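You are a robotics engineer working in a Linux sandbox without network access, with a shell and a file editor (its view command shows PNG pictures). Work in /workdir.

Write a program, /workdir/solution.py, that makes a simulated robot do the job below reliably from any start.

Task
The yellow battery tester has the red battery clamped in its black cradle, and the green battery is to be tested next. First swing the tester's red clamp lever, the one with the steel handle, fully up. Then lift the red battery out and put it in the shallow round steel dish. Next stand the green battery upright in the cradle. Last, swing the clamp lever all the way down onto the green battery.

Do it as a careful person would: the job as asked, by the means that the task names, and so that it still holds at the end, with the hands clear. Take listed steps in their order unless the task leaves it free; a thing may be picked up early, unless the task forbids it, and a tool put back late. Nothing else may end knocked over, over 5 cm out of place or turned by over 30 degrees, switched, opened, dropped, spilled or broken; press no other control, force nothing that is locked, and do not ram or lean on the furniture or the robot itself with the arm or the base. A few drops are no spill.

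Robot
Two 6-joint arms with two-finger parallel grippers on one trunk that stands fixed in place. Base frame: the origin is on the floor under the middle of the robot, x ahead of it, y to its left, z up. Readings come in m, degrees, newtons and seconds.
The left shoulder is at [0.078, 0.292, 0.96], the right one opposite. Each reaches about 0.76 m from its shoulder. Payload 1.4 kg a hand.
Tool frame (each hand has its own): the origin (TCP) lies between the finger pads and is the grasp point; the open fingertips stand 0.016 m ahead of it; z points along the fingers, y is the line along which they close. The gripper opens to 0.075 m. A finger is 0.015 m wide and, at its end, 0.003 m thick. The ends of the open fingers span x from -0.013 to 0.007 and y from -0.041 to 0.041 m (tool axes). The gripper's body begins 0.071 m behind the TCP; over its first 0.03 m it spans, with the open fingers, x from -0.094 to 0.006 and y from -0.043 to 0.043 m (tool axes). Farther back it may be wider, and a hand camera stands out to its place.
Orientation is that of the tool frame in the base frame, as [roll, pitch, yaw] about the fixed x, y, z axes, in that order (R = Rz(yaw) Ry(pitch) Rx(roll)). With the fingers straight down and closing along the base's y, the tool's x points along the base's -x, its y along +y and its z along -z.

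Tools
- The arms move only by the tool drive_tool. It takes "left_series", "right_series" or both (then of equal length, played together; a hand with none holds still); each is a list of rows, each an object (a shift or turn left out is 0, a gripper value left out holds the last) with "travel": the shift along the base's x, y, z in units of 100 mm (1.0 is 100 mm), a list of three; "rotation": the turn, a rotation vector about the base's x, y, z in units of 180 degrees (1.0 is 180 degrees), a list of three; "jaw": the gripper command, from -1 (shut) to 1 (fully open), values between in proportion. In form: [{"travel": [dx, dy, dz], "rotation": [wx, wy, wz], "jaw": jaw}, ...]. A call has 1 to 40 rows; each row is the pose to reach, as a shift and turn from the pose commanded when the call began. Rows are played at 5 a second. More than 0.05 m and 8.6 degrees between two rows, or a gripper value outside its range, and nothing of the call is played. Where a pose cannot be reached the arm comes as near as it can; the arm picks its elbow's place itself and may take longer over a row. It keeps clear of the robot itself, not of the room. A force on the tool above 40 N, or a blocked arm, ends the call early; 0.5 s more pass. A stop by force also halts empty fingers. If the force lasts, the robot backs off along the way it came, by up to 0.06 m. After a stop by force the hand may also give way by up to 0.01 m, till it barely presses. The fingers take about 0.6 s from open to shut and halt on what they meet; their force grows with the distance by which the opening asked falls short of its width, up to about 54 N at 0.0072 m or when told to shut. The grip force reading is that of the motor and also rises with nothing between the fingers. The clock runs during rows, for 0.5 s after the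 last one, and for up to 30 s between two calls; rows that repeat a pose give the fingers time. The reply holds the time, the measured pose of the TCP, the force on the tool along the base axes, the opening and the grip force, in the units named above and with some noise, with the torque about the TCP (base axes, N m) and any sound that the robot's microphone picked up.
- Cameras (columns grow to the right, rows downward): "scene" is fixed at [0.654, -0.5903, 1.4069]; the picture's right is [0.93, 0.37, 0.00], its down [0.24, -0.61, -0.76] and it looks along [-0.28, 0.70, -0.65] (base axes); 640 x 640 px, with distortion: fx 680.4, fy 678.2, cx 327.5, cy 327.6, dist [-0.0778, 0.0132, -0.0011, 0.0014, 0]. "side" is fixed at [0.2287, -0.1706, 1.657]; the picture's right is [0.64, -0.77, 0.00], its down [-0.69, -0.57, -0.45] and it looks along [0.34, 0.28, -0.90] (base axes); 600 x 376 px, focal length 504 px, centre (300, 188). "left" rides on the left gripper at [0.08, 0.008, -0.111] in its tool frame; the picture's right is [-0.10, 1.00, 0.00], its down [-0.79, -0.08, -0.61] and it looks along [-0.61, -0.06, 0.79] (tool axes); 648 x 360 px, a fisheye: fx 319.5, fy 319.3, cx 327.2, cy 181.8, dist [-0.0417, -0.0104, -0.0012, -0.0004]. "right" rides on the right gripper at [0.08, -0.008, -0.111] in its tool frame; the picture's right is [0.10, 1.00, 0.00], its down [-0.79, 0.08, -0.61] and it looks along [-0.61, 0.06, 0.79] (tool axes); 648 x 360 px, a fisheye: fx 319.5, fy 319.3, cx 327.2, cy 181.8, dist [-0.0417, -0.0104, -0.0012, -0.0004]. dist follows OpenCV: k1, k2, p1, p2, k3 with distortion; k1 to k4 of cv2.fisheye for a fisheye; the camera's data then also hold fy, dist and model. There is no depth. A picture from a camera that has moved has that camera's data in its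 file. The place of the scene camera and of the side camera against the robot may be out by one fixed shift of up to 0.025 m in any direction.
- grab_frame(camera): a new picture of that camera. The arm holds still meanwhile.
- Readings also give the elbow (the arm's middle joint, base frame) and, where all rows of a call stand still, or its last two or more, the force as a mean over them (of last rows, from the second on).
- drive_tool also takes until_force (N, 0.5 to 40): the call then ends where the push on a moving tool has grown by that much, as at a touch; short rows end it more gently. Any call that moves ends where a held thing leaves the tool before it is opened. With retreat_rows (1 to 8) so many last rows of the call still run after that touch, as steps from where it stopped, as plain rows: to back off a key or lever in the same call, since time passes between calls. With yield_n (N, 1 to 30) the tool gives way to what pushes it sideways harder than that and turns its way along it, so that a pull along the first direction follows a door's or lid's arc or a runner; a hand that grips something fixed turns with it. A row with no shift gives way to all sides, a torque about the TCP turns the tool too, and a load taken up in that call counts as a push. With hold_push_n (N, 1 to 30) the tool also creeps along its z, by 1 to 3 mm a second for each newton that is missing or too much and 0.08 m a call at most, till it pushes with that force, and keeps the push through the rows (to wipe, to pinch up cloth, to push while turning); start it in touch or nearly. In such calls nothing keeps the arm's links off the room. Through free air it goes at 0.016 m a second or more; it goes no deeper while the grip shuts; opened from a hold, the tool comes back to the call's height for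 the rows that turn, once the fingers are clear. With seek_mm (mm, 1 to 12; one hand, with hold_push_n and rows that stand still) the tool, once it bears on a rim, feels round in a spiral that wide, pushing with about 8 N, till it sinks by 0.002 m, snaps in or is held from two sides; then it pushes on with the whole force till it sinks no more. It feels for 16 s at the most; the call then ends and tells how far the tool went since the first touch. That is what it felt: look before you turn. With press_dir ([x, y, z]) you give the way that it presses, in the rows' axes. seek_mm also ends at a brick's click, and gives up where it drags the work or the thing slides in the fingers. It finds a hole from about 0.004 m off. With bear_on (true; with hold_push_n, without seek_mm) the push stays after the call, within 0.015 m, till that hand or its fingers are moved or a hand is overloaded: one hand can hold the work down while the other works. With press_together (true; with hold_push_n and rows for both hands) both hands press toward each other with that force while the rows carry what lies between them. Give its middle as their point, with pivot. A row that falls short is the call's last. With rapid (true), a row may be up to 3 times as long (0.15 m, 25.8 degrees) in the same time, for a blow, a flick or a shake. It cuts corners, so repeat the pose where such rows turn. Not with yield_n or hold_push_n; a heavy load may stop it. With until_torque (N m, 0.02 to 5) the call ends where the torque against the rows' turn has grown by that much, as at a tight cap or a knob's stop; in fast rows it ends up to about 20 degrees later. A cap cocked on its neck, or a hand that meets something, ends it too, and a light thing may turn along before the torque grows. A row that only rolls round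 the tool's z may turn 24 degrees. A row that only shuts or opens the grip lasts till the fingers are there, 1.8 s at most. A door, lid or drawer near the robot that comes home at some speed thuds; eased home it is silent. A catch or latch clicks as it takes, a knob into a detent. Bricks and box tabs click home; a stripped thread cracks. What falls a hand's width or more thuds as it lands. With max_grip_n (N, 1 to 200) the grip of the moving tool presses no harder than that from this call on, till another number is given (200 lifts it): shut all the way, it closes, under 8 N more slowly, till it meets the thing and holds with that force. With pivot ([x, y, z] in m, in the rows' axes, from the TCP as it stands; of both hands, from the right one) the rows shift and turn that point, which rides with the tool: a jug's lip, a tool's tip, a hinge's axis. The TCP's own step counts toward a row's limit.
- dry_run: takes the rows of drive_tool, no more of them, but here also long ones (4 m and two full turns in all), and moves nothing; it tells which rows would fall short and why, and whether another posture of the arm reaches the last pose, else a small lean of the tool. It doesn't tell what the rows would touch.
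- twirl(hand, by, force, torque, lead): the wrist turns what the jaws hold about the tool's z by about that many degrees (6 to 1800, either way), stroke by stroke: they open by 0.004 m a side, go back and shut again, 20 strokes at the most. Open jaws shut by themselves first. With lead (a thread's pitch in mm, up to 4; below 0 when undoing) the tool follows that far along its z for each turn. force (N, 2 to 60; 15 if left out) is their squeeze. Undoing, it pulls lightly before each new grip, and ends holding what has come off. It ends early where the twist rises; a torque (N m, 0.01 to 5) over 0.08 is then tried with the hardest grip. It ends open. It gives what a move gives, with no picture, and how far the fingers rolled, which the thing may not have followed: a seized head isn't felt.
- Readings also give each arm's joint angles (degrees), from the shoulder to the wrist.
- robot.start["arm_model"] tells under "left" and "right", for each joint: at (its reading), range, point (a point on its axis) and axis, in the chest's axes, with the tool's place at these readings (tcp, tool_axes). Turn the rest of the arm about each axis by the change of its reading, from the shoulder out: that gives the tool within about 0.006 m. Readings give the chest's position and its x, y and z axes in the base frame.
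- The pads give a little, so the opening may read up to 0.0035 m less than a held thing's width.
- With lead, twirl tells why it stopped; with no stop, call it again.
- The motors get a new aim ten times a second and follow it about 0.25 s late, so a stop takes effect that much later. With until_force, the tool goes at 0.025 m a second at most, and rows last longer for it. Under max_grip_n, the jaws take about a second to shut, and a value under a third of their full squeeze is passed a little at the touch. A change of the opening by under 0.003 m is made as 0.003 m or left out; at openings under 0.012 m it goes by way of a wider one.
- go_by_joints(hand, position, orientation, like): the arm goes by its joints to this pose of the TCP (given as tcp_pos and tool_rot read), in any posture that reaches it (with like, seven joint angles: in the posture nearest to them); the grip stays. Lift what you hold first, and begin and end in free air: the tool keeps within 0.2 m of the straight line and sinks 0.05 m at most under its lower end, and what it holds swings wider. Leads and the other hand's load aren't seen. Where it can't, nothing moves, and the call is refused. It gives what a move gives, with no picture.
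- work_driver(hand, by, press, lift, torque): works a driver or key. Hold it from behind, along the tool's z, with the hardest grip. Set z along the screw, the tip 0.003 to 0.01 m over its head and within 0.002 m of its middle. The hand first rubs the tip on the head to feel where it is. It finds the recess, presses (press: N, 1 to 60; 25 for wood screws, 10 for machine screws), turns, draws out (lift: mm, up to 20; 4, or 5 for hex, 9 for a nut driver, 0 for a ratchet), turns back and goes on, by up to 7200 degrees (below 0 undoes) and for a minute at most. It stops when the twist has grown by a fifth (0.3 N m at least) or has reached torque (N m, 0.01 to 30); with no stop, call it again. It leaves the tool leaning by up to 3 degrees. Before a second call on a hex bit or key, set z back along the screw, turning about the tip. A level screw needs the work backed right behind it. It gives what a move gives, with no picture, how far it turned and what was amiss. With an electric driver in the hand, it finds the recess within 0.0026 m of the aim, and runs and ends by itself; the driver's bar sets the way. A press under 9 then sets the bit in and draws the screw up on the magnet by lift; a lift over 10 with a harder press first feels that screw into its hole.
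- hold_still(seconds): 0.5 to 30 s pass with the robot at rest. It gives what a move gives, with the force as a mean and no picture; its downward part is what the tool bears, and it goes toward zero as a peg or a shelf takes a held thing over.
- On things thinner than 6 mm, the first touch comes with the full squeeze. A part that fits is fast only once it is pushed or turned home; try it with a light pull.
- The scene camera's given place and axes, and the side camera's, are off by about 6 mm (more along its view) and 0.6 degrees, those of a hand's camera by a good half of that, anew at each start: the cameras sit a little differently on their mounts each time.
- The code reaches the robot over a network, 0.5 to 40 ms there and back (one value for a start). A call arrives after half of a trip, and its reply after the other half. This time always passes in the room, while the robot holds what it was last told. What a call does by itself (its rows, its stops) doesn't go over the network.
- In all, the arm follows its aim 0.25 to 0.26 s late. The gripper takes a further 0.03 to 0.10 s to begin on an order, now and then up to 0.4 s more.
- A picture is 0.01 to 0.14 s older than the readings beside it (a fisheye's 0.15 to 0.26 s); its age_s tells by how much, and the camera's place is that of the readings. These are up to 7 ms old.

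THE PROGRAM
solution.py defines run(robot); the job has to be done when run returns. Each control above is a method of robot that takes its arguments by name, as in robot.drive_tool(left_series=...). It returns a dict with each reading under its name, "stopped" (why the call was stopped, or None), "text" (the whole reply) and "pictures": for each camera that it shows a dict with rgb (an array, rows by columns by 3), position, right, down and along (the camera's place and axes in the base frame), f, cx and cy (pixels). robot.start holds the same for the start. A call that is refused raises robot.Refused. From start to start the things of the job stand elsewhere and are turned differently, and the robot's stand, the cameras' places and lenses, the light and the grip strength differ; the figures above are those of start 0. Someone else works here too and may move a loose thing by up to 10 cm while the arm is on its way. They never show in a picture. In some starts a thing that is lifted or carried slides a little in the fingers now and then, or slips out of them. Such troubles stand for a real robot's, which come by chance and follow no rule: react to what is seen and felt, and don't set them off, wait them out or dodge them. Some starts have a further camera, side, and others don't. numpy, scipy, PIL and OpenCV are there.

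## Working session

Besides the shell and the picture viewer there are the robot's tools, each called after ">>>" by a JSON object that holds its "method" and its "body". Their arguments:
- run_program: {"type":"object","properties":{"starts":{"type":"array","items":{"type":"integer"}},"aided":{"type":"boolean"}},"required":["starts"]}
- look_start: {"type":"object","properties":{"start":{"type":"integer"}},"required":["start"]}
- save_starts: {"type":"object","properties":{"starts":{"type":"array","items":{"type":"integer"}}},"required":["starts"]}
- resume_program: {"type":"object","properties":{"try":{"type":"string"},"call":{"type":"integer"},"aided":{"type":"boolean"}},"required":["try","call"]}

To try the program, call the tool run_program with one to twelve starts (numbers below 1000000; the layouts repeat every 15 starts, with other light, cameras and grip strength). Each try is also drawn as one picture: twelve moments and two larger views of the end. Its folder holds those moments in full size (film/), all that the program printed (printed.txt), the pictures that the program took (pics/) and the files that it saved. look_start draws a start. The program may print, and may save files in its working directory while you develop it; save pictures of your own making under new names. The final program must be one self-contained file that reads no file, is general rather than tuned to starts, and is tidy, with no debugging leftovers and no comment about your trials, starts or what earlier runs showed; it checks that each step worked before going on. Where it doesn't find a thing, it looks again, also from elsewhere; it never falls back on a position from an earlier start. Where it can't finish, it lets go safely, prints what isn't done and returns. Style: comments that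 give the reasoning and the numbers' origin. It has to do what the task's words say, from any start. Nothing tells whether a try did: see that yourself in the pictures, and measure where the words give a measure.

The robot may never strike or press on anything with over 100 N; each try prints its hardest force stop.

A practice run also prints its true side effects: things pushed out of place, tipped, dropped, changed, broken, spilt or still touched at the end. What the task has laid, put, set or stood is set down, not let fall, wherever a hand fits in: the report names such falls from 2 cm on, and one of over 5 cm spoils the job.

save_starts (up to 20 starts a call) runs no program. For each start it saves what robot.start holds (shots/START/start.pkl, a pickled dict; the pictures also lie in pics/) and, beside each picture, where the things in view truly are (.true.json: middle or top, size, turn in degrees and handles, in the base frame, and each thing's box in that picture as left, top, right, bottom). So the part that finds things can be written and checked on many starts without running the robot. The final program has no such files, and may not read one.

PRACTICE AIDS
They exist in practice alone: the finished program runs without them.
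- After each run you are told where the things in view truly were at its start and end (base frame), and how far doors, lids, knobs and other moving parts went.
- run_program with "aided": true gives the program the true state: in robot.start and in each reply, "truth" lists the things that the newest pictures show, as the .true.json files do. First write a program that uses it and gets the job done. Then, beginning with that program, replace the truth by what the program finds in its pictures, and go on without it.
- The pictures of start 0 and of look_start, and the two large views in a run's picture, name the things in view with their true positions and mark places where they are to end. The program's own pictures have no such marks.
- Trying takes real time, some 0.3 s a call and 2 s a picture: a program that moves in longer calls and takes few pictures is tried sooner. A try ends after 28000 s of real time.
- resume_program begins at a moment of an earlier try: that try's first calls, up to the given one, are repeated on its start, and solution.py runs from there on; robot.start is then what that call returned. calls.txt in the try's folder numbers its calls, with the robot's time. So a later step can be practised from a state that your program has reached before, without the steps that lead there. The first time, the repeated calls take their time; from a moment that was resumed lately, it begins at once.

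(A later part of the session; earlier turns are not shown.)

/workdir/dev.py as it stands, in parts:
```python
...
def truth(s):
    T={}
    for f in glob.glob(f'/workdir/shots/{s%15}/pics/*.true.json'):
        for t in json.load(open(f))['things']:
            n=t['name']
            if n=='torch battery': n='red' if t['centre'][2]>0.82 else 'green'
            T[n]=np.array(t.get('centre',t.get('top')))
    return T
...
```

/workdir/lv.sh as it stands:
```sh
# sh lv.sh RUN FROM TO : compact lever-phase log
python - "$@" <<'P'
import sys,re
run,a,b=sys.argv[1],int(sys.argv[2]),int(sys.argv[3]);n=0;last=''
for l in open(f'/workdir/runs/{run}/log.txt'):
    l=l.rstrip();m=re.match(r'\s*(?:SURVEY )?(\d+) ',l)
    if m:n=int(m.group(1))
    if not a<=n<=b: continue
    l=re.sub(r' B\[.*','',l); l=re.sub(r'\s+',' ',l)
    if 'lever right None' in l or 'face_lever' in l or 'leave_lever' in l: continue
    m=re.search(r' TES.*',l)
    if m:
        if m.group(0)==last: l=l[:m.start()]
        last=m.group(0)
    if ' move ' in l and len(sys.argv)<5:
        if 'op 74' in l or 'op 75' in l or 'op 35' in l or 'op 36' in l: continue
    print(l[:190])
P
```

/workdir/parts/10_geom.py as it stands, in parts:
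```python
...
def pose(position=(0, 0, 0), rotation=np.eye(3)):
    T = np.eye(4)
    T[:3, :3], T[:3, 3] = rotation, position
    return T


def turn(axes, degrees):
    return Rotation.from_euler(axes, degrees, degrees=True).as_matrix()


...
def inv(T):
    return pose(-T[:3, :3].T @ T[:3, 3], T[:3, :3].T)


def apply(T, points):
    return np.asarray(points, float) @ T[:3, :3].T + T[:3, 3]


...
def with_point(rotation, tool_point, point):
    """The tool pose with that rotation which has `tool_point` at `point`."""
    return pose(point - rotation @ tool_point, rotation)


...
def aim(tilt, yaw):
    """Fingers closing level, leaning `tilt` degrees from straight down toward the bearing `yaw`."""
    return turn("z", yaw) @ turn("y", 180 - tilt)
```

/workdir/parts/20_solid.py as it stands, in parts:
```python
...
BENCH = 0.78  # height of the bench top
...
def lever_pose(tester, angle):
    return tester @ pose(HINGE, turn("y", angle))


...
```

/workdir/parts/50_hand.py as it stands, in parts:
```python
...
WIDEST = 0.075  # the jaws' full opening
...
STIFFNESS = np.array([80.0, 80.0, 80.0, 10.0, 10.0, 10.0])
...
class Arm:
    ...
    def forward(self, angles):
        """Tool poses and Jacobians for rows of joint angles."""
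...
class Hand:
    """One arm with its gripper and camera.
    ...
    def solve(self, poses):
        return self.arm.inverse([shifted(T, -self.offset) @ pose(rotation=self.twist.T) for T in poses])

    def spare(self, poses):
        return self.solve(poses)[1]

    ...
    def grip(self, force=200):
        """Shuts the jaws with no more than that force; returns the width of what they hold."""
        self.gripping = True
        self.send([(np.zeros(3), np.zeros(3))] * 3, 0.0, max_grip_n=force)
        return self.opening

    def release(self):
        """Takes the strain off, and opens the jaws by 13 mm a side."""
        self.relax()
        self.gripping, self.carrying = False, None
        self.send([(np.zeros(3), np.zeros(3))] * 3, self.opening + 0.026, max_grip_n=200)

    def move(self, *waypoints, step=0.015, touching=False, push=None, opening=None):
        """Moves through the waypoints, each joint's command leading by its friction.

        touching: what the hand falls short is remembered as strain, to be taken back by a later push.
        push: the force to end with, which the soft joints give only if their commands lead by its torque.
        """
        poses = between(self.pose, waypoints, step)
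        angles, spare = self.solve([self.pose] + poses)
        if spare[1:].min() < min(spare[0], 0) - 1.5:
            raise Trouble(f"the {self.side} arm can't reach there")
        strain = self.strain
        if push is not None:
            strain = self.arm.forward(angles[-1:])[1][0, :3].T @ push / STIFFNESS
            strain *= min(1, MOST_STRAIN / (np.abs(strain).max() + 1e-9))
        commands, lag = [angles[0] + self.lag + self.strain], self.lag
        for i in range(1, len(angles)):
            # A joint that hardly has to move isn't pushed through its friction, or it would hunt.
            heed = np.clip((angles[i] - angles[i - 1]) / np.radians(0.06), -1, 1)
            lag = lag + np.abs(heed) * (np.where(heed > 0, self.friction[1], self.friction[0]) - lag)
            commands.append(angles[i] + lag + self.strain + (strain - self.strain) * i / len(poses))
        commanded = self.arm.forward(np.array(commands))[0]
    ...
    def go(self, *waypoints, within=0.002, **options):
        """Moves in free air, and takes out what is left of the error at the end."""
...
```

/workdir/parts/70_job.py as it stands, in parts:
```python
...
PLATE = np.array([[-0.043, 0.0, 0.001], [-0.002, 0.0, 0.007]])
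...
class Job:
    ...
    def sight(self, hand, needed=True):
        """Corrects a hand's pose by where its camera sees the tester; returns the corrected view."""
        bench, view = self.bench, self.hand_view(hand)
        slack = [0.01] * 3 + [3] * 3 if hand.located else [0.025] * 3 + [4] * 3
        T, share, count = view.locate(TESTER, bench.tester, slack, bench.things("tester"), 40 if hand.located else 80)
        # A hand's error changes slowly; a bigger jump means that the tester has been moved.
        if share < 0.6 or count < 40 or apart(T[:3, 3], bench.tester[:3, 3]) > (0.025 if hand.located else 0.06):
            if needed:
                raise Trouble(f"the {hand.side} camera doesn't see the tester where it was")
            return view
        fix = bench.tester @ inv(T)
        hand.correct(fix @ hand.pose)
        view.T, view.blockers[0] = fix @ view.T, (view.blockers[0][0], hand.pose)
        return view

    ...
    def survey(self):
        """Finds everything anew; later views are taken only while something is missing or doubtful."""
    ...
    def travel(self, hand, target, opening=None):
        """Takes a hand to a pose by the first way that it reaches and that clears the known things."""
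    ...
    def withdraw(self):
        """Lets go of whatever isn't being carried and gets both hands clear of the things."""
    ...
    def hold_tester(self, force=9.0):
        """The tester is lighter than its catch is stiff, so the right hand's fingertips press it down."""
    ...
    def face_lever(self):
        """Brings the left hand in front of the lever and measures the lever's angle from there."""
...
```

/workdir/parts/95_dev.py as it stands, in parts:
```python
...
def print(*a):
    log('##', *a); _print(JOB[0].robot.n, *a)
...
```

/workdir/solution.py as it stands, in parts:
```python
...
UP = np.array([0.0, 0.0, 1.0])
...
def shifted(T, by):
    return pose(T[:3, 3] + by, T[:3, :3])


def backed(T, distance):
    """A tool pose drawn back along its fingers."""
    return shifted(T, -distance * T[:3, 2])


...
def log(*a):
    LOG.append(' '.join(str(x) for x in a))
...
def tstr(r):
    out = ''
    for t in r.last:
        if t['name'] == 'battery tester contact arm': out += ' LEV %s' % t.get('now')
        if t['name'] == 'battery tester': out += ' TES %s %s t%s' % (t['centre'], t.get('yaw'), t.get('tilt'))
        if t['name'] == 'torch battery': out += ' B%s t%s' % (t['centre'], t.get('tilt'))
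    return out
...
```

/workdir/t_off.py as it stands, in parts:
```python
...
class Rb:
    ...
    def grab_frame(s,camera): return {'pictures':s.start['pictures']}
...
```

>>> {"method": "run_program", "body": {"starts": [0], "aided": true}}

```text
start 0: the program ran to its end; ended at 94 s after 99 calls; force stops 0; side effects: cell tester is still touched; picture: runs/012_start0/film.png
truly, at the start (base frame, m): battery tester contact arm middle [0.609, 0.074, 0.884], turned to 1.2 degrees (shut 0.0, open 100.0); torch battery middle [0.6, 0.074, 0.837], turned -90.0 degrees; steel parts dish middle [0.511, -0.183, 0.793], turned -167.0 degrees; torch battery middle [0.601, 0.168, 0.81], turned -99.0 degrees; battery tester cradle top [0.6, 0.074, 0.807], turned -90.0 degrees; battery tester test button middle [0.587, -0.01, 0.811], slid to -0.0 (shut 0.0, open 0.005); battery tester middle [0.621, 0.03, 0.826], turned -90.0 degrees
truly, at the end (base frame, m): battery tester contact arm middle [0.614, 0.075, 0.884], turned to 1.2 degrees (shut 0.0, open 100.0); torch battery middle [0.604, 0.075, 0.837], turned -92.0 degrees; steel parts dish middle [0.511, -0.183, 0.793], turned -167.0 degrees; torch battery middle [0.601, 0.168, 0.81], turned -99.0 degrees; battery tester cradle top [0.605, 0.075, 0.807], turned -92.0 degrees; battery tester test button middle [0.59, -0.008, 0.811], slid to -0.0 (shut 0.0, open 0.005); battery tester middle [0.624, 0.031, 0.826], turned -92.0 degrees; dry ball bearing middle [0.65, -0.207, 0.787], turned -90.0 degrees; new spark plug middle [0.71, 0.238, 0.829], turned -90.0 degrees; cylinder head middle [0.71, 0.283, 0.799], turned -90.0 degrees; bearing packer lid middle [0.746, -0.312, 0.827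], turned to -0.0 degrees (shut 0.0, open 100.0); old spark plug middle [0.71, 0.328, 0.829], turned -90.0 degrees; combination spanner middle [0.61, 0.395, 0.783], turned -90.0 degrees; bearing packer middle [0.77, -0.357, 0.809], turned -90.0 degrees; socket middle [0.73, 0.41, 0.797], turned -90.0 degrees; bearing packer lever middle [0.748, -0.412, 0.876], turned to -0.0 degrees (shut 0.0, open 14.0)
truly, parts that move: battery tester contact arm turns from 0 (shut) to 100 (open) degrees: 1.2 at the start, 1.2 to 1.4 on the way, 1.2 at the end; battery tester test button slides from 0 (shut) to 5 (open) mm: -0 at the start, -0 to -0 on the way, -0 at the end; bearing packer lid turns from 0 (shut) to 100 (open) degrees: -0 at the start, -0 to -0 on the way, -0 at the end; bearing packer lever turns from 0 (shut) to 14 (open) degrees: -0 at the start, -0 to -0 on the way, -0 at the end
```

```bash
cd /workdir; sed -n '/####/,$p' runs/012_start0/log.txt | sed 's/  */ /g' | grep -E '####|grip|op [67]\.|^ [0-9]+ LEV|Trouble' | cut -c1-220
```

```text
#### pinch -0.04 0.024 62
 28 grip 7.1 F 53.8
 30 t43 l move [ -3.3 -0.7 117.1] err [-0.1 -0. 0.9] [ 0.4 -0. 0.2] F [-7. 2. 0.] My -0.39 op 7.1 str [-0.2 0. 0. 0. -0.5 0.1]
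 31 LEV 1.3
 32 t44 l move [ -3.3 -0.6 117.4] err [-0.1 0.1 1.2] [ 0.3 -0.1 -0.1] F [-8. 2. 0.] My -0.38 op 7.1 str [-0.2 0.1 -0. 0. -0.7 0.4]
 33 LEV 1.4
 34 t45 l move [ -3.2 -0.1 118.1] err [-0. 0.6 1.9] [ 0.6 -0. 0.1] F [-7. 2. 0.] My -0.38 op 7.1 str [-0.3 0.2 -0. 0. -1.1 0.7]
 35 LEV 1.3
 36 t46 l move [ -3.5 0.1 118.6] err [-0.3 0.8 2.4] [-0.1 0. -0.1] F [-9. 3. 1.] My -0.42 op 7.1 str [-0.3 0.5 -0.1 0. -1.1 0.8]
 37 LEV 1.4
 38 t47 l move [ -3.5 0.3 119. ] err [-0. 0.2 0.4] [ 0.1 -0. 0. ] F [-7. 3. -1.] My -0.39 op 7.1 str 
#### pinch -0.032 0.021 62
 53 grip 7.1 F 54.6
 55 t63 l move [ 5.1 0.2 116.1] err [-0.6 -0.1 0.9] [-0. -0.5 0.1] F [-8. 3. -0.] My -0.36 op 7.1 str [-0.1 0.4 -0.8 0.9 -0.2 0. ]
 56 LEV 1.3
 57 t64 l move [ 4.5 0.5 116.9] err [-1.2 0.2 1.7] [ 0.3 -0.1 0.1] F [-8. 2. 1.] My -0.31 op 7.1 str [-0.3 0.7 -1. 0.9 -0.7 0.1]
 58 LEV 1.2
 59 t65 l move [ 4.7 0.8 117.9] err [-1. 0.5 2.7] [ 0.1 0.3 -0. ] F [-7. 3. 1.] My -0.25 op 7.1 str [-0.3 0.9 -1. 0.8 -0.7 0.1]
 60 LEV 1.3
 61 t66 l move [ 5.2 0.8 118.4] err [-0.5 0.5 3.2] [ 0. 0.1 -0. ] F [-7. 4. 2.] My -0.27 op 7.1 str [-0.3 1.2 -1. 0.8 -0.7 0.2]
 62 LEV 1.2
 63 t67 l move [ 5.1 0.9 118.8] err [-0.1 0.1 0.4] [-0. 0. 0.1] F [-4. 3. 1.] My -0.09 op 7.1 str 
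#### pinch -0.025 0.019 64
 80 grip 7.1 F 53.9
 82 t84 l move [ 12.3 -0.7 114.8] err [-0.4 0.3 0.8] [ 0.1 -0.1 -0.1] F [-6. 2. 1.] My -0.29 op 7.1 str [ 0. 0.2 -0.3 0.1 -0. 0.1]
 83 LEV 1.3
 84 t85 l move [ 12.1 -0.4 115.4] err [-0.6 0.6 1.4] [0.2 0.2 0.3] F [-4. 1. 2.] My -0.22 op 7.1 str [-0. 0.3 -0.3 0.1 -0.3 0.1]
 85 LEV 1.3
 86 t86 l move [ 11.7 -0.3 116.1] err [-1. 0.7 2.1] [0.2 0.1 0.2] F [-8. 3. 1.] My -0.32 op 7.1 str [-0.1 0.6 -0.3 0.1 -0.6 0.1]
 87 LEV 1.3
 88 t87 l move [ 11.8 -0.3 116.8] err [-0.9 0.7 2.8] [ 0. 0.1 -0.3] F [-10. 3. 1.] My -0.29 op 7.1 str [-0.1 1. -0.3 0.1 -0.6 0.4]
 89 LEV 1.3
 90 t88 l move [ 11.7 -0.1 117.2] err [-0.1 0.2 0.4] [ 0.1 -0. 0.1] F [-2. -0. 2.] My -0.06 op 7.1 str 
```

```bash
cd /workdir; grep -E 'SURVEY|##' runs/010_start6/log.txt | cut -c1-70; sh lv.sh 010_start6 5 9 a| cut -c1-150;  sh lv.sh 010_start6 72 76 a| cut -c1-150; sh lv.sh 010_start6 143 190 | cut -c1-150 | grep -v 'lever scene None'
```

```text
SURVEY 4 tester [463.1 132.  780. ] -0.2 lev 0.9 {'red': (array([-0.3,
## Step: swing the lever up
## Trouble: the left camera doesn't see the tester where it was
SURVEY 8 tester [463.2 132.  780. ] -0.2 lev 1.0 {'red': (array([-0.4,
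## Step: swing the lever up
SURVEY 66 tester [465.5 133.  780. ] -0.8 lev 98.2 {'red': (array([-0.
## Step: put the red battery in the dish
## Trouble: the left camera doesn't see the tester where it was
SURVEY 77 tester [465.5 133.  780. ] -0.8 lev 98.2 {'red': (array([-0.
## Step: put the red battery in the dish
SURVEY 106 tester [452.5 140.  780. ] 0.5 lev 96.1 {'red': (array([-16
## Step: stand the green battery in the cradle
SURVEY 138 tester [453.1 140.3 780. ] 0.3 lev 96.1 {'red': (array([-16
## Step: swing the lever down
SURVEY 201 tester [445.6 139.9 780. ] 2.9 lev 1.0 {'red': (array([-166
## Done.
 5 t13 l move [-93.2 0.3 188.4] err [-1. 0.3 -1.2] [-0.2 0.1 0.1] F [-3. 3. -2.] My 0.04 op 74.9 str
 6 left loc tester sh 0.58 n 125 d [ -4.3 -25.3 5. ] [-0.5 -2. -0.7] LEV 1.1
## Trouble: the left camera doesn't see the tester where it was
 > withdraw []
 7 t16 l move [-213.5 286.7 248.9] err [ 0.5 -0.7 -1.1] [-0.3 -0. 0. ] F [-2. -3. -3.] My -0.01 op 74.9 str
 8 scene loc tester sh 0.97 n 275 d [0. 0. 0.] [-0. -0. -0.] LEV 1.1
 8 lever scene [0.96, 0.99] LEV 1.1
 8 scene loc red sh 1.00 n 43 d [-0.4 -0.1 -0. ] [ 0. -0.1 0. ]
 8 scene loc green sh 0.00 n 0 d [0. 0. 0.] [0. 0. 0.]
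 find_cells scene green [(array([-74.1, -7.5, 28.3]), np.float64(1.0), np.float64(0.88))]
 8 scene loc green sh 0.96 n 68 d [ 0.3 -0.7 0.6] [0.8 0.2 0.3]
 8 dish scene [-161.2 -272.5 0. ] 0.77
SURVEY 8 tester [463.2 132. 780. ] -0.2 lev 1.0 {'red': (array([-0.4, -0.1, 56.1]), 0), 'green': (array([-79.1, 8.6, 16.4]), 78)} dish [-161.2 -272.5 
## Step: swing the lever up
 9 t22 l move [-91.5 -0.6 190.7] err [ 0.7 -0.6 1.1] [-0. -0.1 -0. ] F [-3. 2. -2.] My 0.04 op 74.9 str
 72 t114 l move [-2.7 2.3 65.9] err [-3.5 1.9 -3.6] [ 0.4 0.6 -0.3] F [ 2. -1. -1.] My 0.00 op 64.8 str
 73 t115 l move [ 0.7 0.7 69.7] err [-0.1 0.2 0.2] [-0. 0.1 -0. ] F [-2. 2. -2.] My -0.04 op 64.8 str
 74 left loc tester sh 0.56 n 198 d [-0.1 -0.2 0.8] [ 0. -0.2 0.1] LEV 100.0
## Trouble: the left camera doesn't see the tester where it was
 > withdraw []
 75 t118 l move [-28.9 -1.9 106.3] err [-1.6 1.5 -3.7] [ 0.2 0.2 -0.2] F [ 2. -2. -1.] My 0.03 op 64.8 str
 76 t121 l move [-223.2 284.3 247.8] err [-3.8 0.3 -2.2] [-0.5 0.8 -0.1] F [-1. -2. -2.] My -0.03 op 64.8 str
 143 t234 r move [ 1.2 -109.5 69.5] err [1.4 0.8 1.4] [ 0.1 -0.3 -0.3] F [-3. -3. 2.] My 0.03 op 0.0 str
 144 right loc tester sh 0.96 n 301 d [0.3 0.3 0.6] [0.1 0.1 0. ] LEV 97.9
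 145 t236 r move [ -1.6 -112. 42.1] err [-1.3 -1.8 -2.1] [0.2 0.1 0. ] F [-5. -3. 2.] My -0.08 op 0.0 str
 146 t237 r move [ 0. -109.7 44.3] err [0.3 0.5 0.1] [-0. -0.1 -0. ] F [-3. -3. 1.] My 0.01 op 0.0 str
 147 right loc tester sh 0.77 n 215 d [ 0.2 -1.1 0.2] [-0.1 -0.1 -0.2] LEV 97.9
 148 t239 r move [ 1.5 -108.8 38.8] err [1.7 1.5 2.7] [ 0.3 -0.5 0. ] F [-2. -1. 2.] My 0.05 op 0.0 str [-0. 0.1 0.1 0. 0. 0. ]
 149 t241 r move [ -0.2 -109.9 37.2] err [ 0. 0.4 -0.9] [ 0.2 -0.3 -0. ] F [6. 5. 4.] My 0.01 op 0.0 str [ 0. 3.1 2.1 6.9 0.6 -0. ]
 > swing [16.0]
 > pinch_lever [55, 4]
 151 left loc tester sh 0.36 n 5 d [1.6 0. 2.6] [-0.2 -0.2 0.1] LEV 98.0
 156 left loc tester sh 0.00 n 0 d [0. 0. 0.] [0. 0. 0.] LEV 98.0
 159 grip 17.6 F 7.4
 160 t255 l move [ 25.6 1.6 140.6] err [2.7 1.6 1.8] [-0.3 -0.9 -0.1] F [ 6. -2. -2.] My -0.05 op 17.6 str [0.5 0. 0. 0.7 0.4 0.5]
 161 t258 l move [ 12.1 1.5 138. ] err [1.4 1.5 3.2] [-0.3 -1.2 0.7] F [ 5. -1. 0.] My 0.05 op 17.6 str [0.5 0. 0. 1.1 0.3 0.5]
 162 t261 l move [ 5.2 1.4 135.4] err [5. 1.5 8.1] [-0.4 -1.8 1. ] F [ 5. 0. -0.] My -0.07 op 17.6 str [ 0.6 0. 0.2 1.3 -0.1 0.6]
 163 t264 l move [ 2.3 0.8 132.8] err [ 9.9 0.8 15.7] [-0.6 -3.7 1.6] F [2. 0. 4.] My 0.01 op 17.6 str [ 0.6 0.7 0.5 2.9 -1.7 1. ]
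 164 t268 l move [-11.8 0.4 106.9] err [-0.9 0.4 -2.3] [-0.3 0.2 0.5] F [1. 0. 3.] My -0.01 op 18.4 str [ 0.6 0.7 0.5 2.9 -1.7 0.7]
 165 t269 l move [-10.5 2.3 106.9] err [ 1.3 1.9 -0. ] [-0.1 -0.7 0.5] F [-2. 1. 0.] My -0.13 op 18.4 str
 167 t272 l move [-40.1 1.6 127.3] err [-0.2 1.2 0.9] [-0.1 -0.1 -0.4] F [ 2. -1. -1.] My -0.03 op 44.3 str
 169 left loc tester sh 0.92 n 228 d [-6.8 0.3 0. ] [-0.4 0.1 2.5] LEV 7.2
 172 left loc tester sh 0.92 n 233 d [-0.3 0.1 0.1] [0.1 0. 0. ] LEV 7.1
 172 lever left [7.04, 0.74] LEV 7.1
 174 lever left [7.08, 0.77] LEV 7.1
 > work_catch [-1]
 > pinch_lever [np.float64(52.95707723909249), 200]
 177 left loc tester sh 0.87 n 116 d [-2.8 2.6 3.6] [ 0.6 -0.1 0.6] LEV 7.0
 179 left loc tester sh 0.80 n 114 d [0.6 3.1 0.2] [ 0.3 -0. 0.6] LEV 7.0
 184 grip 7.2 F 59.5
 185 t289 l move [-11. 0.3 116.9] err [-0.8 0.1 0.9] [-0. -0.1 -0.4] F [ 1. -1. 1.] My 0.13 op 7.2 str [0. 0. 0. 0. 0.3 0. ]
 186 t290 l move [-11.6 0.8 115.5] err [0.4 0.6 3.8] [ 0.2 -0.6 -0. ] F [-4. 2. 7.] My 0.41 op 6.8 str [0. 0.6 0. 0. 0.3 0. ]
 187 t291 l move [-11.7 0.5 115.8] err [-0.1 -0.3 0.3] [-0. -0.1 -0.1] F [-2. 1. 4.] My 0.32 op 6.8 str
 189 t294 l move [-44.7 2.7 128.4] err [-2. 2.3 -3.3] [0.2 0.4 0.1] F [ 3. -1. 0.] My -0.05 op 33.1 str
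```

```bash
cd /workdir; grep -h '!' runs/010_start*/log.txt | sed 's/[0-9.]\+/N/g' | sort | uniq -c | sort -rn | head; python - <<'E'
from dev import *
import pickle
st=pickle.load(open('shots/0/start.pkl','rb'))
class Rb: pass
rb=Rb();rb.start=st;h=Hand(rb,'left');r=Hand(rb,'right')
def wrench(T,hinge):
    R=hinge@pose(rotation=turn('y',1))@inv(hinge)
    q,_=h.solve([T,R@T]);J=h.arm.forward(q[:1])[1][0]
    W=np.linalg.solve(J.T,STIFFNESS*(q[1]-q[0]))
    th=W[4]+np.cross(T[:3,3]-hinge[:3,3],W[:3])[1]
    lag=np.degrees(J.T@np.array([0,0,0,0,1,0])/STIFFNESS)
    return (W/th).round(2),round(th,3),lag.round(1)
for x,y in ((.45,.118),(.55,-.04),(.6,.074),(.6,.11),(.55,.16),(.65,.1)):
    te=pose((x,y,BENCH));hinge=lever_pose(te,0)
    print(x,y,[[round(float(h.spare([lever_pose(te,a)@pose((-.029,0,.016),aim(t,yaw)) for a in (1,14)]).min())) for t in (50,60,70,80)] for yaw in (-90,-82,-75,-68)])
    print('   side',*wrench(hinge@pose((-.029,0,.016),aim(70,-75)),hinge))
    print('   front',*wrench(hinge@pose((-.048,0,.021),aim(60,0)),hinge))
    print('   min tilt at lever 100, 70, 40 (plate):',[next((t for t in range(10,90,2) if h.spare([with_point(aim(t,0),PLATE[1],apply(lever_pose(te,a),PLATE[0]))])[0]>4),None) for a in (103,70,40,0)])
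E
```

```text
      1       ! left hand out of reach, approached as far as the arm can: row N (row N: the arm can't take that pose from this posture; short by N m and N degrees)
0.45 0.118 [[22, 27, 17, 8], [27, 24, 21, 13], [24, 21, 18, 15], [22, 19, 16, 13]]
   side [ 4.61  1.07  1.21  0.68  0.89 -1.23] 1.557 [ 0.   0.7  0.7  5.7 -0.5  5.2]
   front [ 1.96 -1.24  1.81  0.18  0.87  0.26] 2.559 [ 0.   0.6  0.6  4.7 -1.9  0. ]
   min tilt at lever 100, 70, 40 (plate): [10, 10, 10, 10]
0.55 -0.04 [[-10, -10, 11, 18], [-10, 6, 19, 25], [-10, 14, 23, 28], [-10, 18, 25, 29]]
   side [ 6.1  -2.07  0.77  0.77  0.88 -0.97] 1.762 [ 0.   0.7  0.7  5.2 -1.2  5.2]
   front [ 2.85 -2.96  1.03  0.42  0.89  0.52] 3.832 [ 0.   0.5  0.5  4.1 -2.5  0. ]
   min tilt at lever 100, 70, 40 (plate): [48, 42, 38, 34]
0.6 0.074 [[-10, -10, -10, -10], [-10, -10, -10, 15], [-10, -10, 15, 22], [-10, 11, 21, 27]]
   side [ 5.62 -0.14  0.71  0.64  0.89 -1.18] 3.317 [ 0.   0.7  0.7  5.6 -0.6  5.2]
   front [ 3.25 -1.85  1.04  0.25  0.88  0.3 ] 3.411 [ 0.   0.6  0.6  5.  -1.5  0. ]
   min tilt at lever 100, 70, 40 (plate): [42, 38, 32, 28]
0.6 0.11 [[-10, -10, -10, -10], [-10, -10, -10, 13], [-10, -10, 15, 19], [-10, 11, 21, 26]]
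   side [ 5.33  0.46  0.72  0.59  0.89 -1.26] 3.724 [ 0.   0.7  0.7  5.7 -0.4  5.2]
   front [ 3.24 -1.53  1.09  0.2   0.88  0.25] 3.203 [ 0.   0.6  0.6  5.2 -1.3  0. ]
   min tilt at lever 100, 70, 40 (plate): [40, 34, 28, 24]
0.55 0.16 [[-10, -10, -10, -10], [-10, 9, 16, 10], [11, 18, 23, 15], [17, 23, 27, 22]]
   side [ 4.67  1.53  0.78  0.49  0.9  -1.42] 2.899 [ 0.   0.7  0.7  5.7 -0.   5.2]
   front [ 2.82 -1.06  1.38  0.14  0.87  0.18] 2.727 [ 0.   0.7  0.7  5.3 -1.1  0. ]
   min tilt at lever 100, 70, 40 (plate): [24, 20, 14, 10]
0.65 0.1 [[-10, -10, -10, -10], [-10, -10, -10, -10], [-10, -10, -10, 9], [-10, -10, -10, 17]]
   side [ 5.64  0.18  0.72  0.58  0.89 -1.23] 13.18 [ 0.   0.7  0.7  5.7 -0.5  5.2]
   front [ 3.66 -1.65  0.9   0.22  0.88  0.26] 4.288 [ 0.   0.7  0.7  5.2 -1.2  0. ]
   min tilt at lever 100, 70, 40 (plate): [50, 46, 40, 36]
```

```bash
cd /workdir; sh lv.sh 010_start6 78 106 a| cut -c1-150 | grep -v 'loc red'
```

```text
 78 t127 l move [-44.1 -7.5 109.5] err [-1.8 -1.2 -1.9] [-0.4 0.4 -0.2] F [-1. 0. 2.] My -0.01 op 74.9 str
 79 left loc tester sh 0.68 n 167 d [-0.4 -0.8 -0.6] [-0. -0. 0.2] LEV 100.0
 80 t130 l move [-18.8 -4.7 91.4] err [ 1.1 -2.3 0.9] [-0.6 -0.3 -0.1] F [-3. 1. 1.] My 0.04 op 64.8 str
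 81 left loc tester sh 0.66 n 175 d [0.1 1. 0.5] [ 0. -0. -0.1] LEV 100.0
 82 t132 l move [ 1.7 -1.7 70.7] err [ 1.5 -2.2 1. ] [-0.4 -0.4 -0.3] F [-3. 2. 1.] My 0.02 op 64.8 str
 83 t133 l move [ 0.9 0.3 69.7] err [ 0.7 -0.2 0. ] [-0.1 -0.2 0.1] F [-0. -0. 1.] My 0.08 op 64.8 str
 84 left loc tester sh 0.62 n 197 d [-1.2 -0.6 0.2] [0.1 0.1 0. ] LEV 100.0
 85 t135 l move [ 1.3 0.4 70.4] err [ 0.4 -0.1 0.6] [-0. 0.1 -0.1] F [ 2. 0. -1.] My 0.05 op 64.8 str
 86 grip 31.0 F 59.9
 87 t137 l move [ 1.4 -0.1 70.7] err [0.3 0.2 0.4] [ 0. -0.1 0.2] F [-1. 1. -2.] My -0.11 op 31.0 str [ 0. -0.4 -0.3 -0.9 0.3 0. ]
 88 t139 l move [-3.5 1.5 87.8] err [-4.6 1.9 -8.5] [ 0.9 1.6 -0.5] F [ 4. -2. -5.] My 0.11 op 31.0 str [ 0. -0.4 -0.3 -0.9 0.3 0. ]
 89 t140 l move [ 4.2 -2.1 100.4] err [ 3. -1.8 4.1] [-0.6 -0.8 0.1] F [ 0. 0. -4.] My -0.03 op 31.0 str [ 0. -0.4 -0.3 -0.9 0.3 0. ]
 90 t141 l move [-0.4 0.9 93.9] err [-1.5 1.3 -2.4] [ 0.1 0. -0.2] F [ 0. -0. -1.] My 0.04 op 31.0 str [ 0. -0.4 -0.3 -0.9 0.3 0. ]
 91 left loc tester sh 0.80 n 168 d [-12.9 6.1 -0.3] [-0.2 -0.4 1.2] LEV 97.9
 held [10.8 0.2 8.1] axis [-0.68, 0.007, -0.733] foot [12. -5.5 51.6] lean 1.7
 > put_in_dish []
 92 t148 l move [-161.2 -277.6 83.3] err [-1.3 -0.1 -2. ] [0.3 0.1 0.1] F [-0. 0. 1.] My 0.00 op 31.0 str [ 0. -0.4 -0.3 -0.9 0.3 0. ]
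 93 left loc tester sh 0.00 n 0 d [0. 0. 0.] [0. 0. 0.] LEV 97.9
 held [ 9.5 -0.3 10.6] axis [-0.734, -0.019, -0.679] foot [-161.8 -275.4 40.1] lean 5.0
 94 dish scene [-160.9 -276.6 0. ] 0.72
 95 dish left [-154.7 -293. 0. ] 0.41
 96 t150 l move [-162.9 -274. 61.2] err [-1.8 -0.3 -1.1] [ 0.3 -0.3 0. ] F [ 0. -1. 2.] My -0.05 op 31.0 str [ 0. -0.4 -0.3 -0.9 0.3 0. ]
 > lower [0.015]
 97 t152 l move [-161.6 -272.7 55.9] err [-0.5 1. -1.3] [ 0.2 -0. 0. ] F [ 0. -0. 2.] My -0.02 op 31.0 str [-0.1 -0.4 -0.3 -0.9 0.2 0.1]
 98 t153 l move [-161.1 -273.3 51.9] err [-0. 0.4 -0. ] [ 0.1 0.1 -0. ] F [-1. 2. 1.] My 0.00 op 31.0 str [-0.1 -0.3 -0.2 -1.1 0.2 0.1]
 99 t154 l move [-159.8 -276. 52.3] err [ 1.3 -2.3 4.4] [-0.9 -0.6 0.2] F [-0. 1. 3.] My 0.05 op 31.0 str [-0.1 0. -0.2 -1.1 0.2 0.1]
 100 t155 l move [-159.4 -277.4 52.3] err [ 1.6 -3.8 4. ] [-0.8 -0.3 0. ] F [-2. 3. 2.] My -0.05 op 31.0 str [-0.1 0. -0.2 -0.8 0.2 0.1]
 101 t156 l move [-159.3 -277.1 52. ] err [ 1.8 -3.5 3.7] [-0.8 -0.3 0. ] F [-1. 1. 3.] My 0.03 op 31.0 str [-0.1 0.1 0.1 -0.3 0.2 0.1]
 > let_stand []
 102 t157 l move [-159.5 -277.3 52. ] err [-0.2 -0.2 -0. ] [-0. -0. -0.] F [-2. 2. 3.] My 0.04 op 31.0 str
 104 t160 l move [-177.1 -243.9 83.6] err [ 0.5 1. -2.1] [0.2 0.1 0.2] F [ 2. -3. -2.] My -0.03 op 57.2 str
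 > withdraw []
 105 t166 l move [-224.1 286.9 249.4] err [-4.8 2.8 -0.6] [0.3 0.4 0.2] F [-2. -2. -3.] My -0.04 op 57.2 str
 106 scene loc tester sh 0.97 n 262 d [-13. 7. -0.1] [ 0. -0. 1.3] LEV 97.9
 106 lever scene [96.07, 0.84] LEV 97.9
 find_cells scene red [(array([-164.7, -265.2, 28.7]), np.float64(1.0), np.float64(0.68))]
 106 scene loc green sh 0.00 n 0 d [0. 0. 0.] [0. 0. 0.]
 find_cells scene green [(array([-94.9, -16.2, 29.6]), np.float64(1.0), np.float64(0.91))]
 106 scene loc green sh 0.00 n 0 d [0. 0. 0.] [0. 0. 0.]
 106 dish scene [-154. -280.2 0. ] 0.76
SURVEY 106 tester [452.5 140. 780. ] 0.5 lev 96.1 {'red': (array([-162.3, -268.7, 33.1]), 1), 'green': (array([-95.1, -15.6, 29.1]), 1)} dish [-154. -
## Step: stand the green battery in the cradle
 > pick ['green']
 grip chosen right (54, np.float64(54.90533959539505))
```

```bash
cd /workdir; grep -E '^ +(66|77|79|81|84|91|93|106) (left|scene) loc tester' runs/010_start6/log.txt | sed 's/  */ /g' | cut -c1-230; sed -n '86,91p' runs/010_start6/calls.txt | cut -c1-200; ls runs/010_start6/film; python - <<'E'
import pickle,numpy as np
st,calls=pickle.load(open('/workdir/runs/010_start6/calls.pkl','rb'))
for n,k,o in calls:
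    if 86<=n<=90: print(n,o['left_tcp_pos'],o['left_tool_rot'],o['left_ft_force'],o['left_opening'])
E
```

```text
 66 scene loc tester sh 0.98 n 274 d [ 2.4 1. -0. ] [-0. -0. -0.6] LEV 100.0 B[0.452, 0.119, 0.837] t0 B[0.376, 0.11, 0.81] t0
 77 scene loc tester sh 0.97 n 275 d [-0. -0. -0.] [-0. -0. 0.] LEV 100.0 B[0.452, 0.119, 0.837] t0 B[0.376, 0.11, 0.81] t0
 79 left loc tester sh 0.68 n 167 d [-0.4 -0.8 -0.6] [-0. -0. 0.2] LEV 100.0 B[0.452, 0.119, 0.837] t0 B[0.376, 0.11, 0.81] t0 TES [0.472, 0.074, 0.826] -91.0 t0
 81 left loc tester sh 0.66 n 175 d [0.1 1. 0.5] [ 0. -0. -0.1] LEV 100.0 B[0.452, 0.119, 0.837] t0 B[0.376, 0.11, 0.81] t0 TES [0.472, 0.074, 0.826] -91.0 t0
 84 left loc tester sh 0.62 n 197 d [-1.2 -0.6 0.2] [0.1 0.1 0. ] LEV 100.0 B[0.452, 0.119, 0.837] t0 B[0.376, 0.11, 0.81] t0 TES [0.472, 0.074, 0.826] -91.0 t0
 91 left loc tester sh 0.80 n 168 d [-12.9 6.1 -0.3] [-0.2 -0.4 1.2] LEV 97.9 B[0.45, 0.12, 0.861] t0 B[0.376, 0.11, 0.81] t0 TES [0.46, 0.082, 0.826] -89.0 t0
 93 left loc tester sh 0.00 n 0 d [0. 0. 0.] [0. 0. 0.] LEV 97.9 B[0.278, -0.14, 0.847] t3 B[0.344, 0.11, 0.81] t0 TES [0.46, 0.082, 0.826] -89.0 t0
 106 scene loc tester sh 0.97 n 262 d [-13. 7. -0.1] [ 0. -0. 1.3] LEV 97.9 B[0.28, -0.143, 0.814] t0 B[0.344, 0.11, 0.81] t0
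86 136.1 s drive_tool
87 137.2 s drive_tool
88 139.2 s drive_tool
89 140.3 s drive_tool
90 141.2 s drive_tool
91 141.3 s grab_frame
00_0s.png
01_17s.png
02_42s.png
03_65s.png
04_88s.png
05_109s.png
06_129s.png
07_157s.png
08_188s.png
09_245s.png
10_289s.png
11_312s.png
86 [0.4541, 0.1132, 0.8548] [-178.6, 46.5, -172.2] [0.5, 1.4, 0.2] 0.031
87 [0.4544, 0.1134, 0.8552] [-178.6, 46.6, -172.0] [-0.8, 1.0, -1.9] 0.031
88 [0.4495, 0.1151, 0.8723] [179.8, 45.0, -173.8] [4.2, -1.9, -5.0] 0.031
89 [0.4571, 0.1114, 0.8849] [-177.6, 47.2, -171.4] [0.5, 0.1, -3.9] 0.031
90 [0.4526, 0.1145, 0.8784] [-178.8, 46.5, -172.5] [0.2, -0.5, -0.6] 0.031
```

View /workdir/runs/010_start6/film.png

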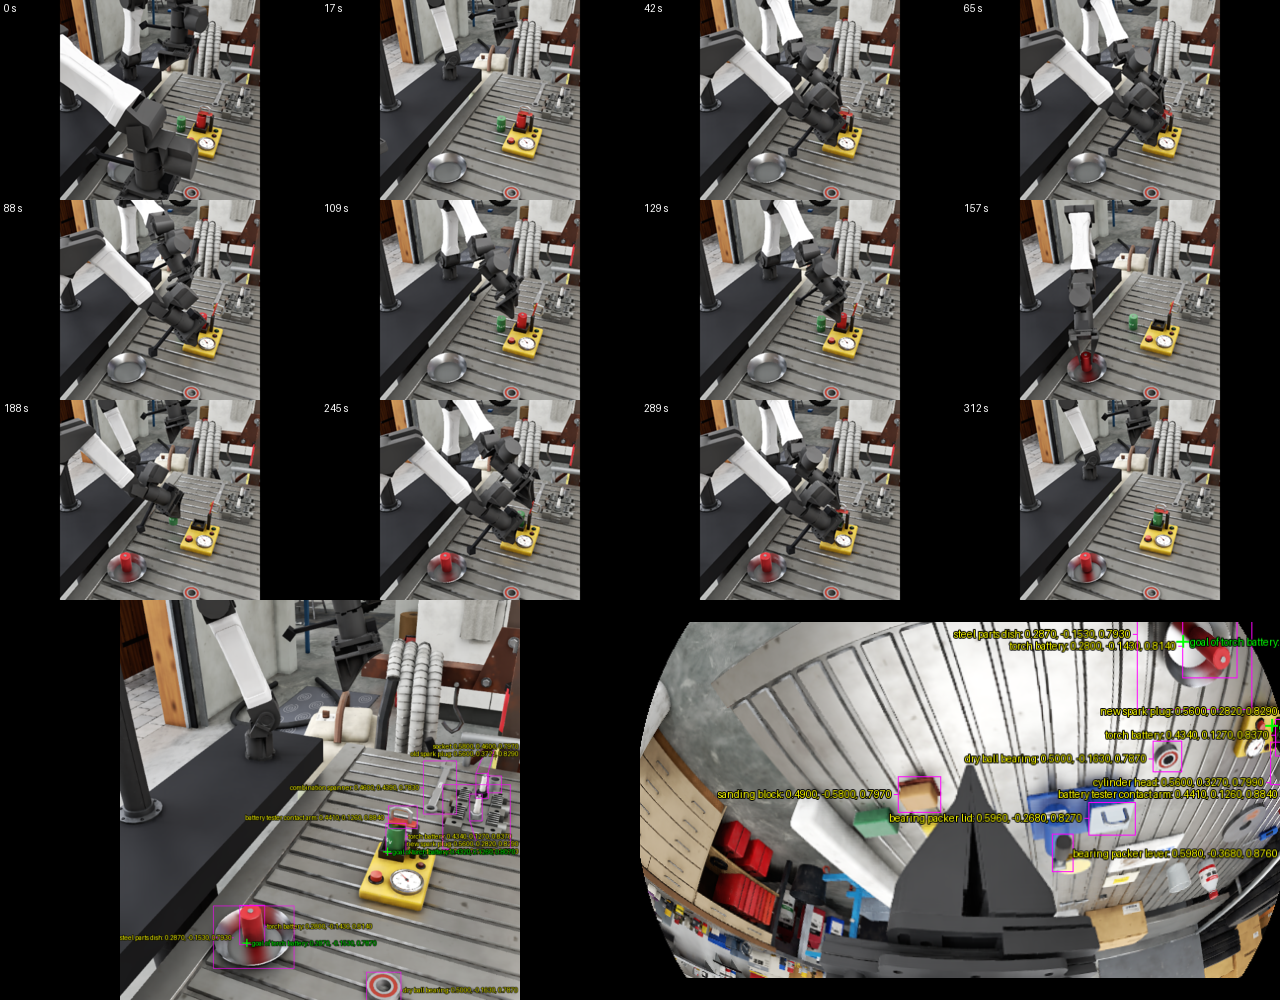

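```bash
cd /workdir; python - <<'E'
p='parts/50_hand.py';s=open(p).read()
s=s.replace("touching=False, push=None, opening=None):","touching=False, push=None, twist=(0, 0, 0), opening=None):")
s=s.replace("""strain = self.arm.forward(angles[-1:])[1][0, :3].T @ push / STIFFNESS""","""strain = self.arm.forward(angles[-1:])[1][0].T @ np.r_[push, twist] / STIFFNESS""")
open(p,'w').write(s)
p='parts/70_job.py';s=open(p).read()
s=s.replace("if share < 0.6 or count < 40 or","if share < 0.5 or count < 40 or")
open(p,'w').write(s)
E
cat > exp/e3.py <<'E'
HOLD_SPOT=np.array([-0.018,-0.106,0.0222])
def work(j):
    j.withdraw(); j.survey(); b=j.bench; j.face_lever()
    h=j.left
    T=lever_pose(b.tester,1.2)@pose((-.029,0,.016),aim(70,-72))
    far=b.tester@pose((-.02,.07,.17),aim(40,-60))
    j.travel(h,far,WIDEST); j.sight(h)
    j.hold_tester(10)
    h.go(shifted(backed(T,.05),.02*UP),within=.004); j.sight(h,False)
    h.go(backed(T,.03),within=.003,opening=.062); j.sight(h,False)
    h.go(T,step=.005,within=.002); j.sight(h,False); h.grip()
    start=h.pose; h.lag*=0
    def look():
        out=''
        for c in ('scene','left'):
            j.robot.grab_frame(camera=c); out+=' |'+c[:2]+tstr(j.robot)
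        log('      ',j.robot.n,out,'R',h.reply['right_tcp_pos'])
    look()
    for k in range(1,10):
        h.move(h.pose,push=np.zeros(3),twist=b.tester[:3,1]*.15*k); look()
        if [t for t in j.robot.truth.values() if 'contact arm' in t['name']][0]['now']>4: break
    h.release(); look()
Job.work=work
E
cat parts/[0-9]*.py exp/e3.py > solution.py
```

```text
(no output)
```

>>> {"method": "run_program", "body": {"starts": [0], "aided": true}}

```text
start 0: the program ran to its end; ended at 61 s after 68 calls; force stops 0; side effects: cell tester is still touched; picture: runs/013_start0/film.png
truly, at the start (base frame, m): battery tester contact arm middle [0.609, 0.074, 0.884], turned to 1.2 degrees (shut 0.0, open 100.0); torch battery middle [0.6, 0.074, 0.837], turned -90.0 degrees; steel parts dish middle [0.511, -0.183, 0.793], turned -167.0 degrees; torch battery middle [0.601, 0.168, 0.81], turned -99.0 degrees; battery tester cradle top [0.6, 0.074, 0.807], turned -90.0 degrees; battery tester test button middle [0.587, -0.01, 0.811], slid to -0.0 (shut 0.0, open 0.005); battery tester middle [0.621, 0.03, 0.826], turned -90.0 degrees
truly, at the end (base frame, m): battery tester contact arm middle [0.608, 0.075, 0.884], turned to 1.2 degrees (shut 0.0, open 100.0); torch battery middle [0.599, 0.075, 0.837], turned -90.0 degrees; steel parts dish middle [0.511, -0.183, 0.793], turned -167.0 degrees; torch battery middle [0.601, 0.168, 0.81], turned -99.0 degrees; battery tester cradle top [0.599, 0.075, 0.807], turned -90.0 degrees; battery tester test button middle [0.586, -0.009, 0.811], slid to -0.0 (shut 0.0, open 0.005); battery tester middle [0.62, 0.03, 0.826], turned -90.0 degrees; dry ball bearing middle [0.65, -0.207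, 0.787], turned -90.0 degrees; new spark plug middle [0.71, 0.238, 0.829], turned -90.0 degrees; cylinder head middle [0.71, 0.283, 0.799], turned -90.0 degrees; old spark plug middle [0.71, 0.328, 0.829], turned -90.0 degrees; bearing packer lid middle [0.746, -0.312, 0.827], turned to -0.0 degrees (shut 0.0, open 100.0); combination spanner middle [0.61, 0.395, 0.783], turned -90.0 degrees; socket middle [0.73, 0.41, 0.797], turned -90.0 degrees; bearing packer middle [0.77, -0.357, 0.809], turned -90.0 degrees; brake disc middle [0.98, 0.19, 0.786], turned -90.0 degrees
truly, parts that move: battery tester contact arm turns from 0 (shut) to 100 (open) degrees: 1.2 at the start, 1.1 to 1.7 on the way, 1.2 at the end; battery tester test button slides from 0 (shut) to 5 (open) mm: -0 at the start, -0 to -0 on the way, -0 at the end; bearing packer lid turns from 0 (shut) to 100 (open) degrees: -0 at the start, -0 to -0 on the way, -0 at the end; bearing packer lever turns from 0 (shut) to 14 (open) degrees: -0 at the start, -0 to -0 on the way, -0 at the end
```

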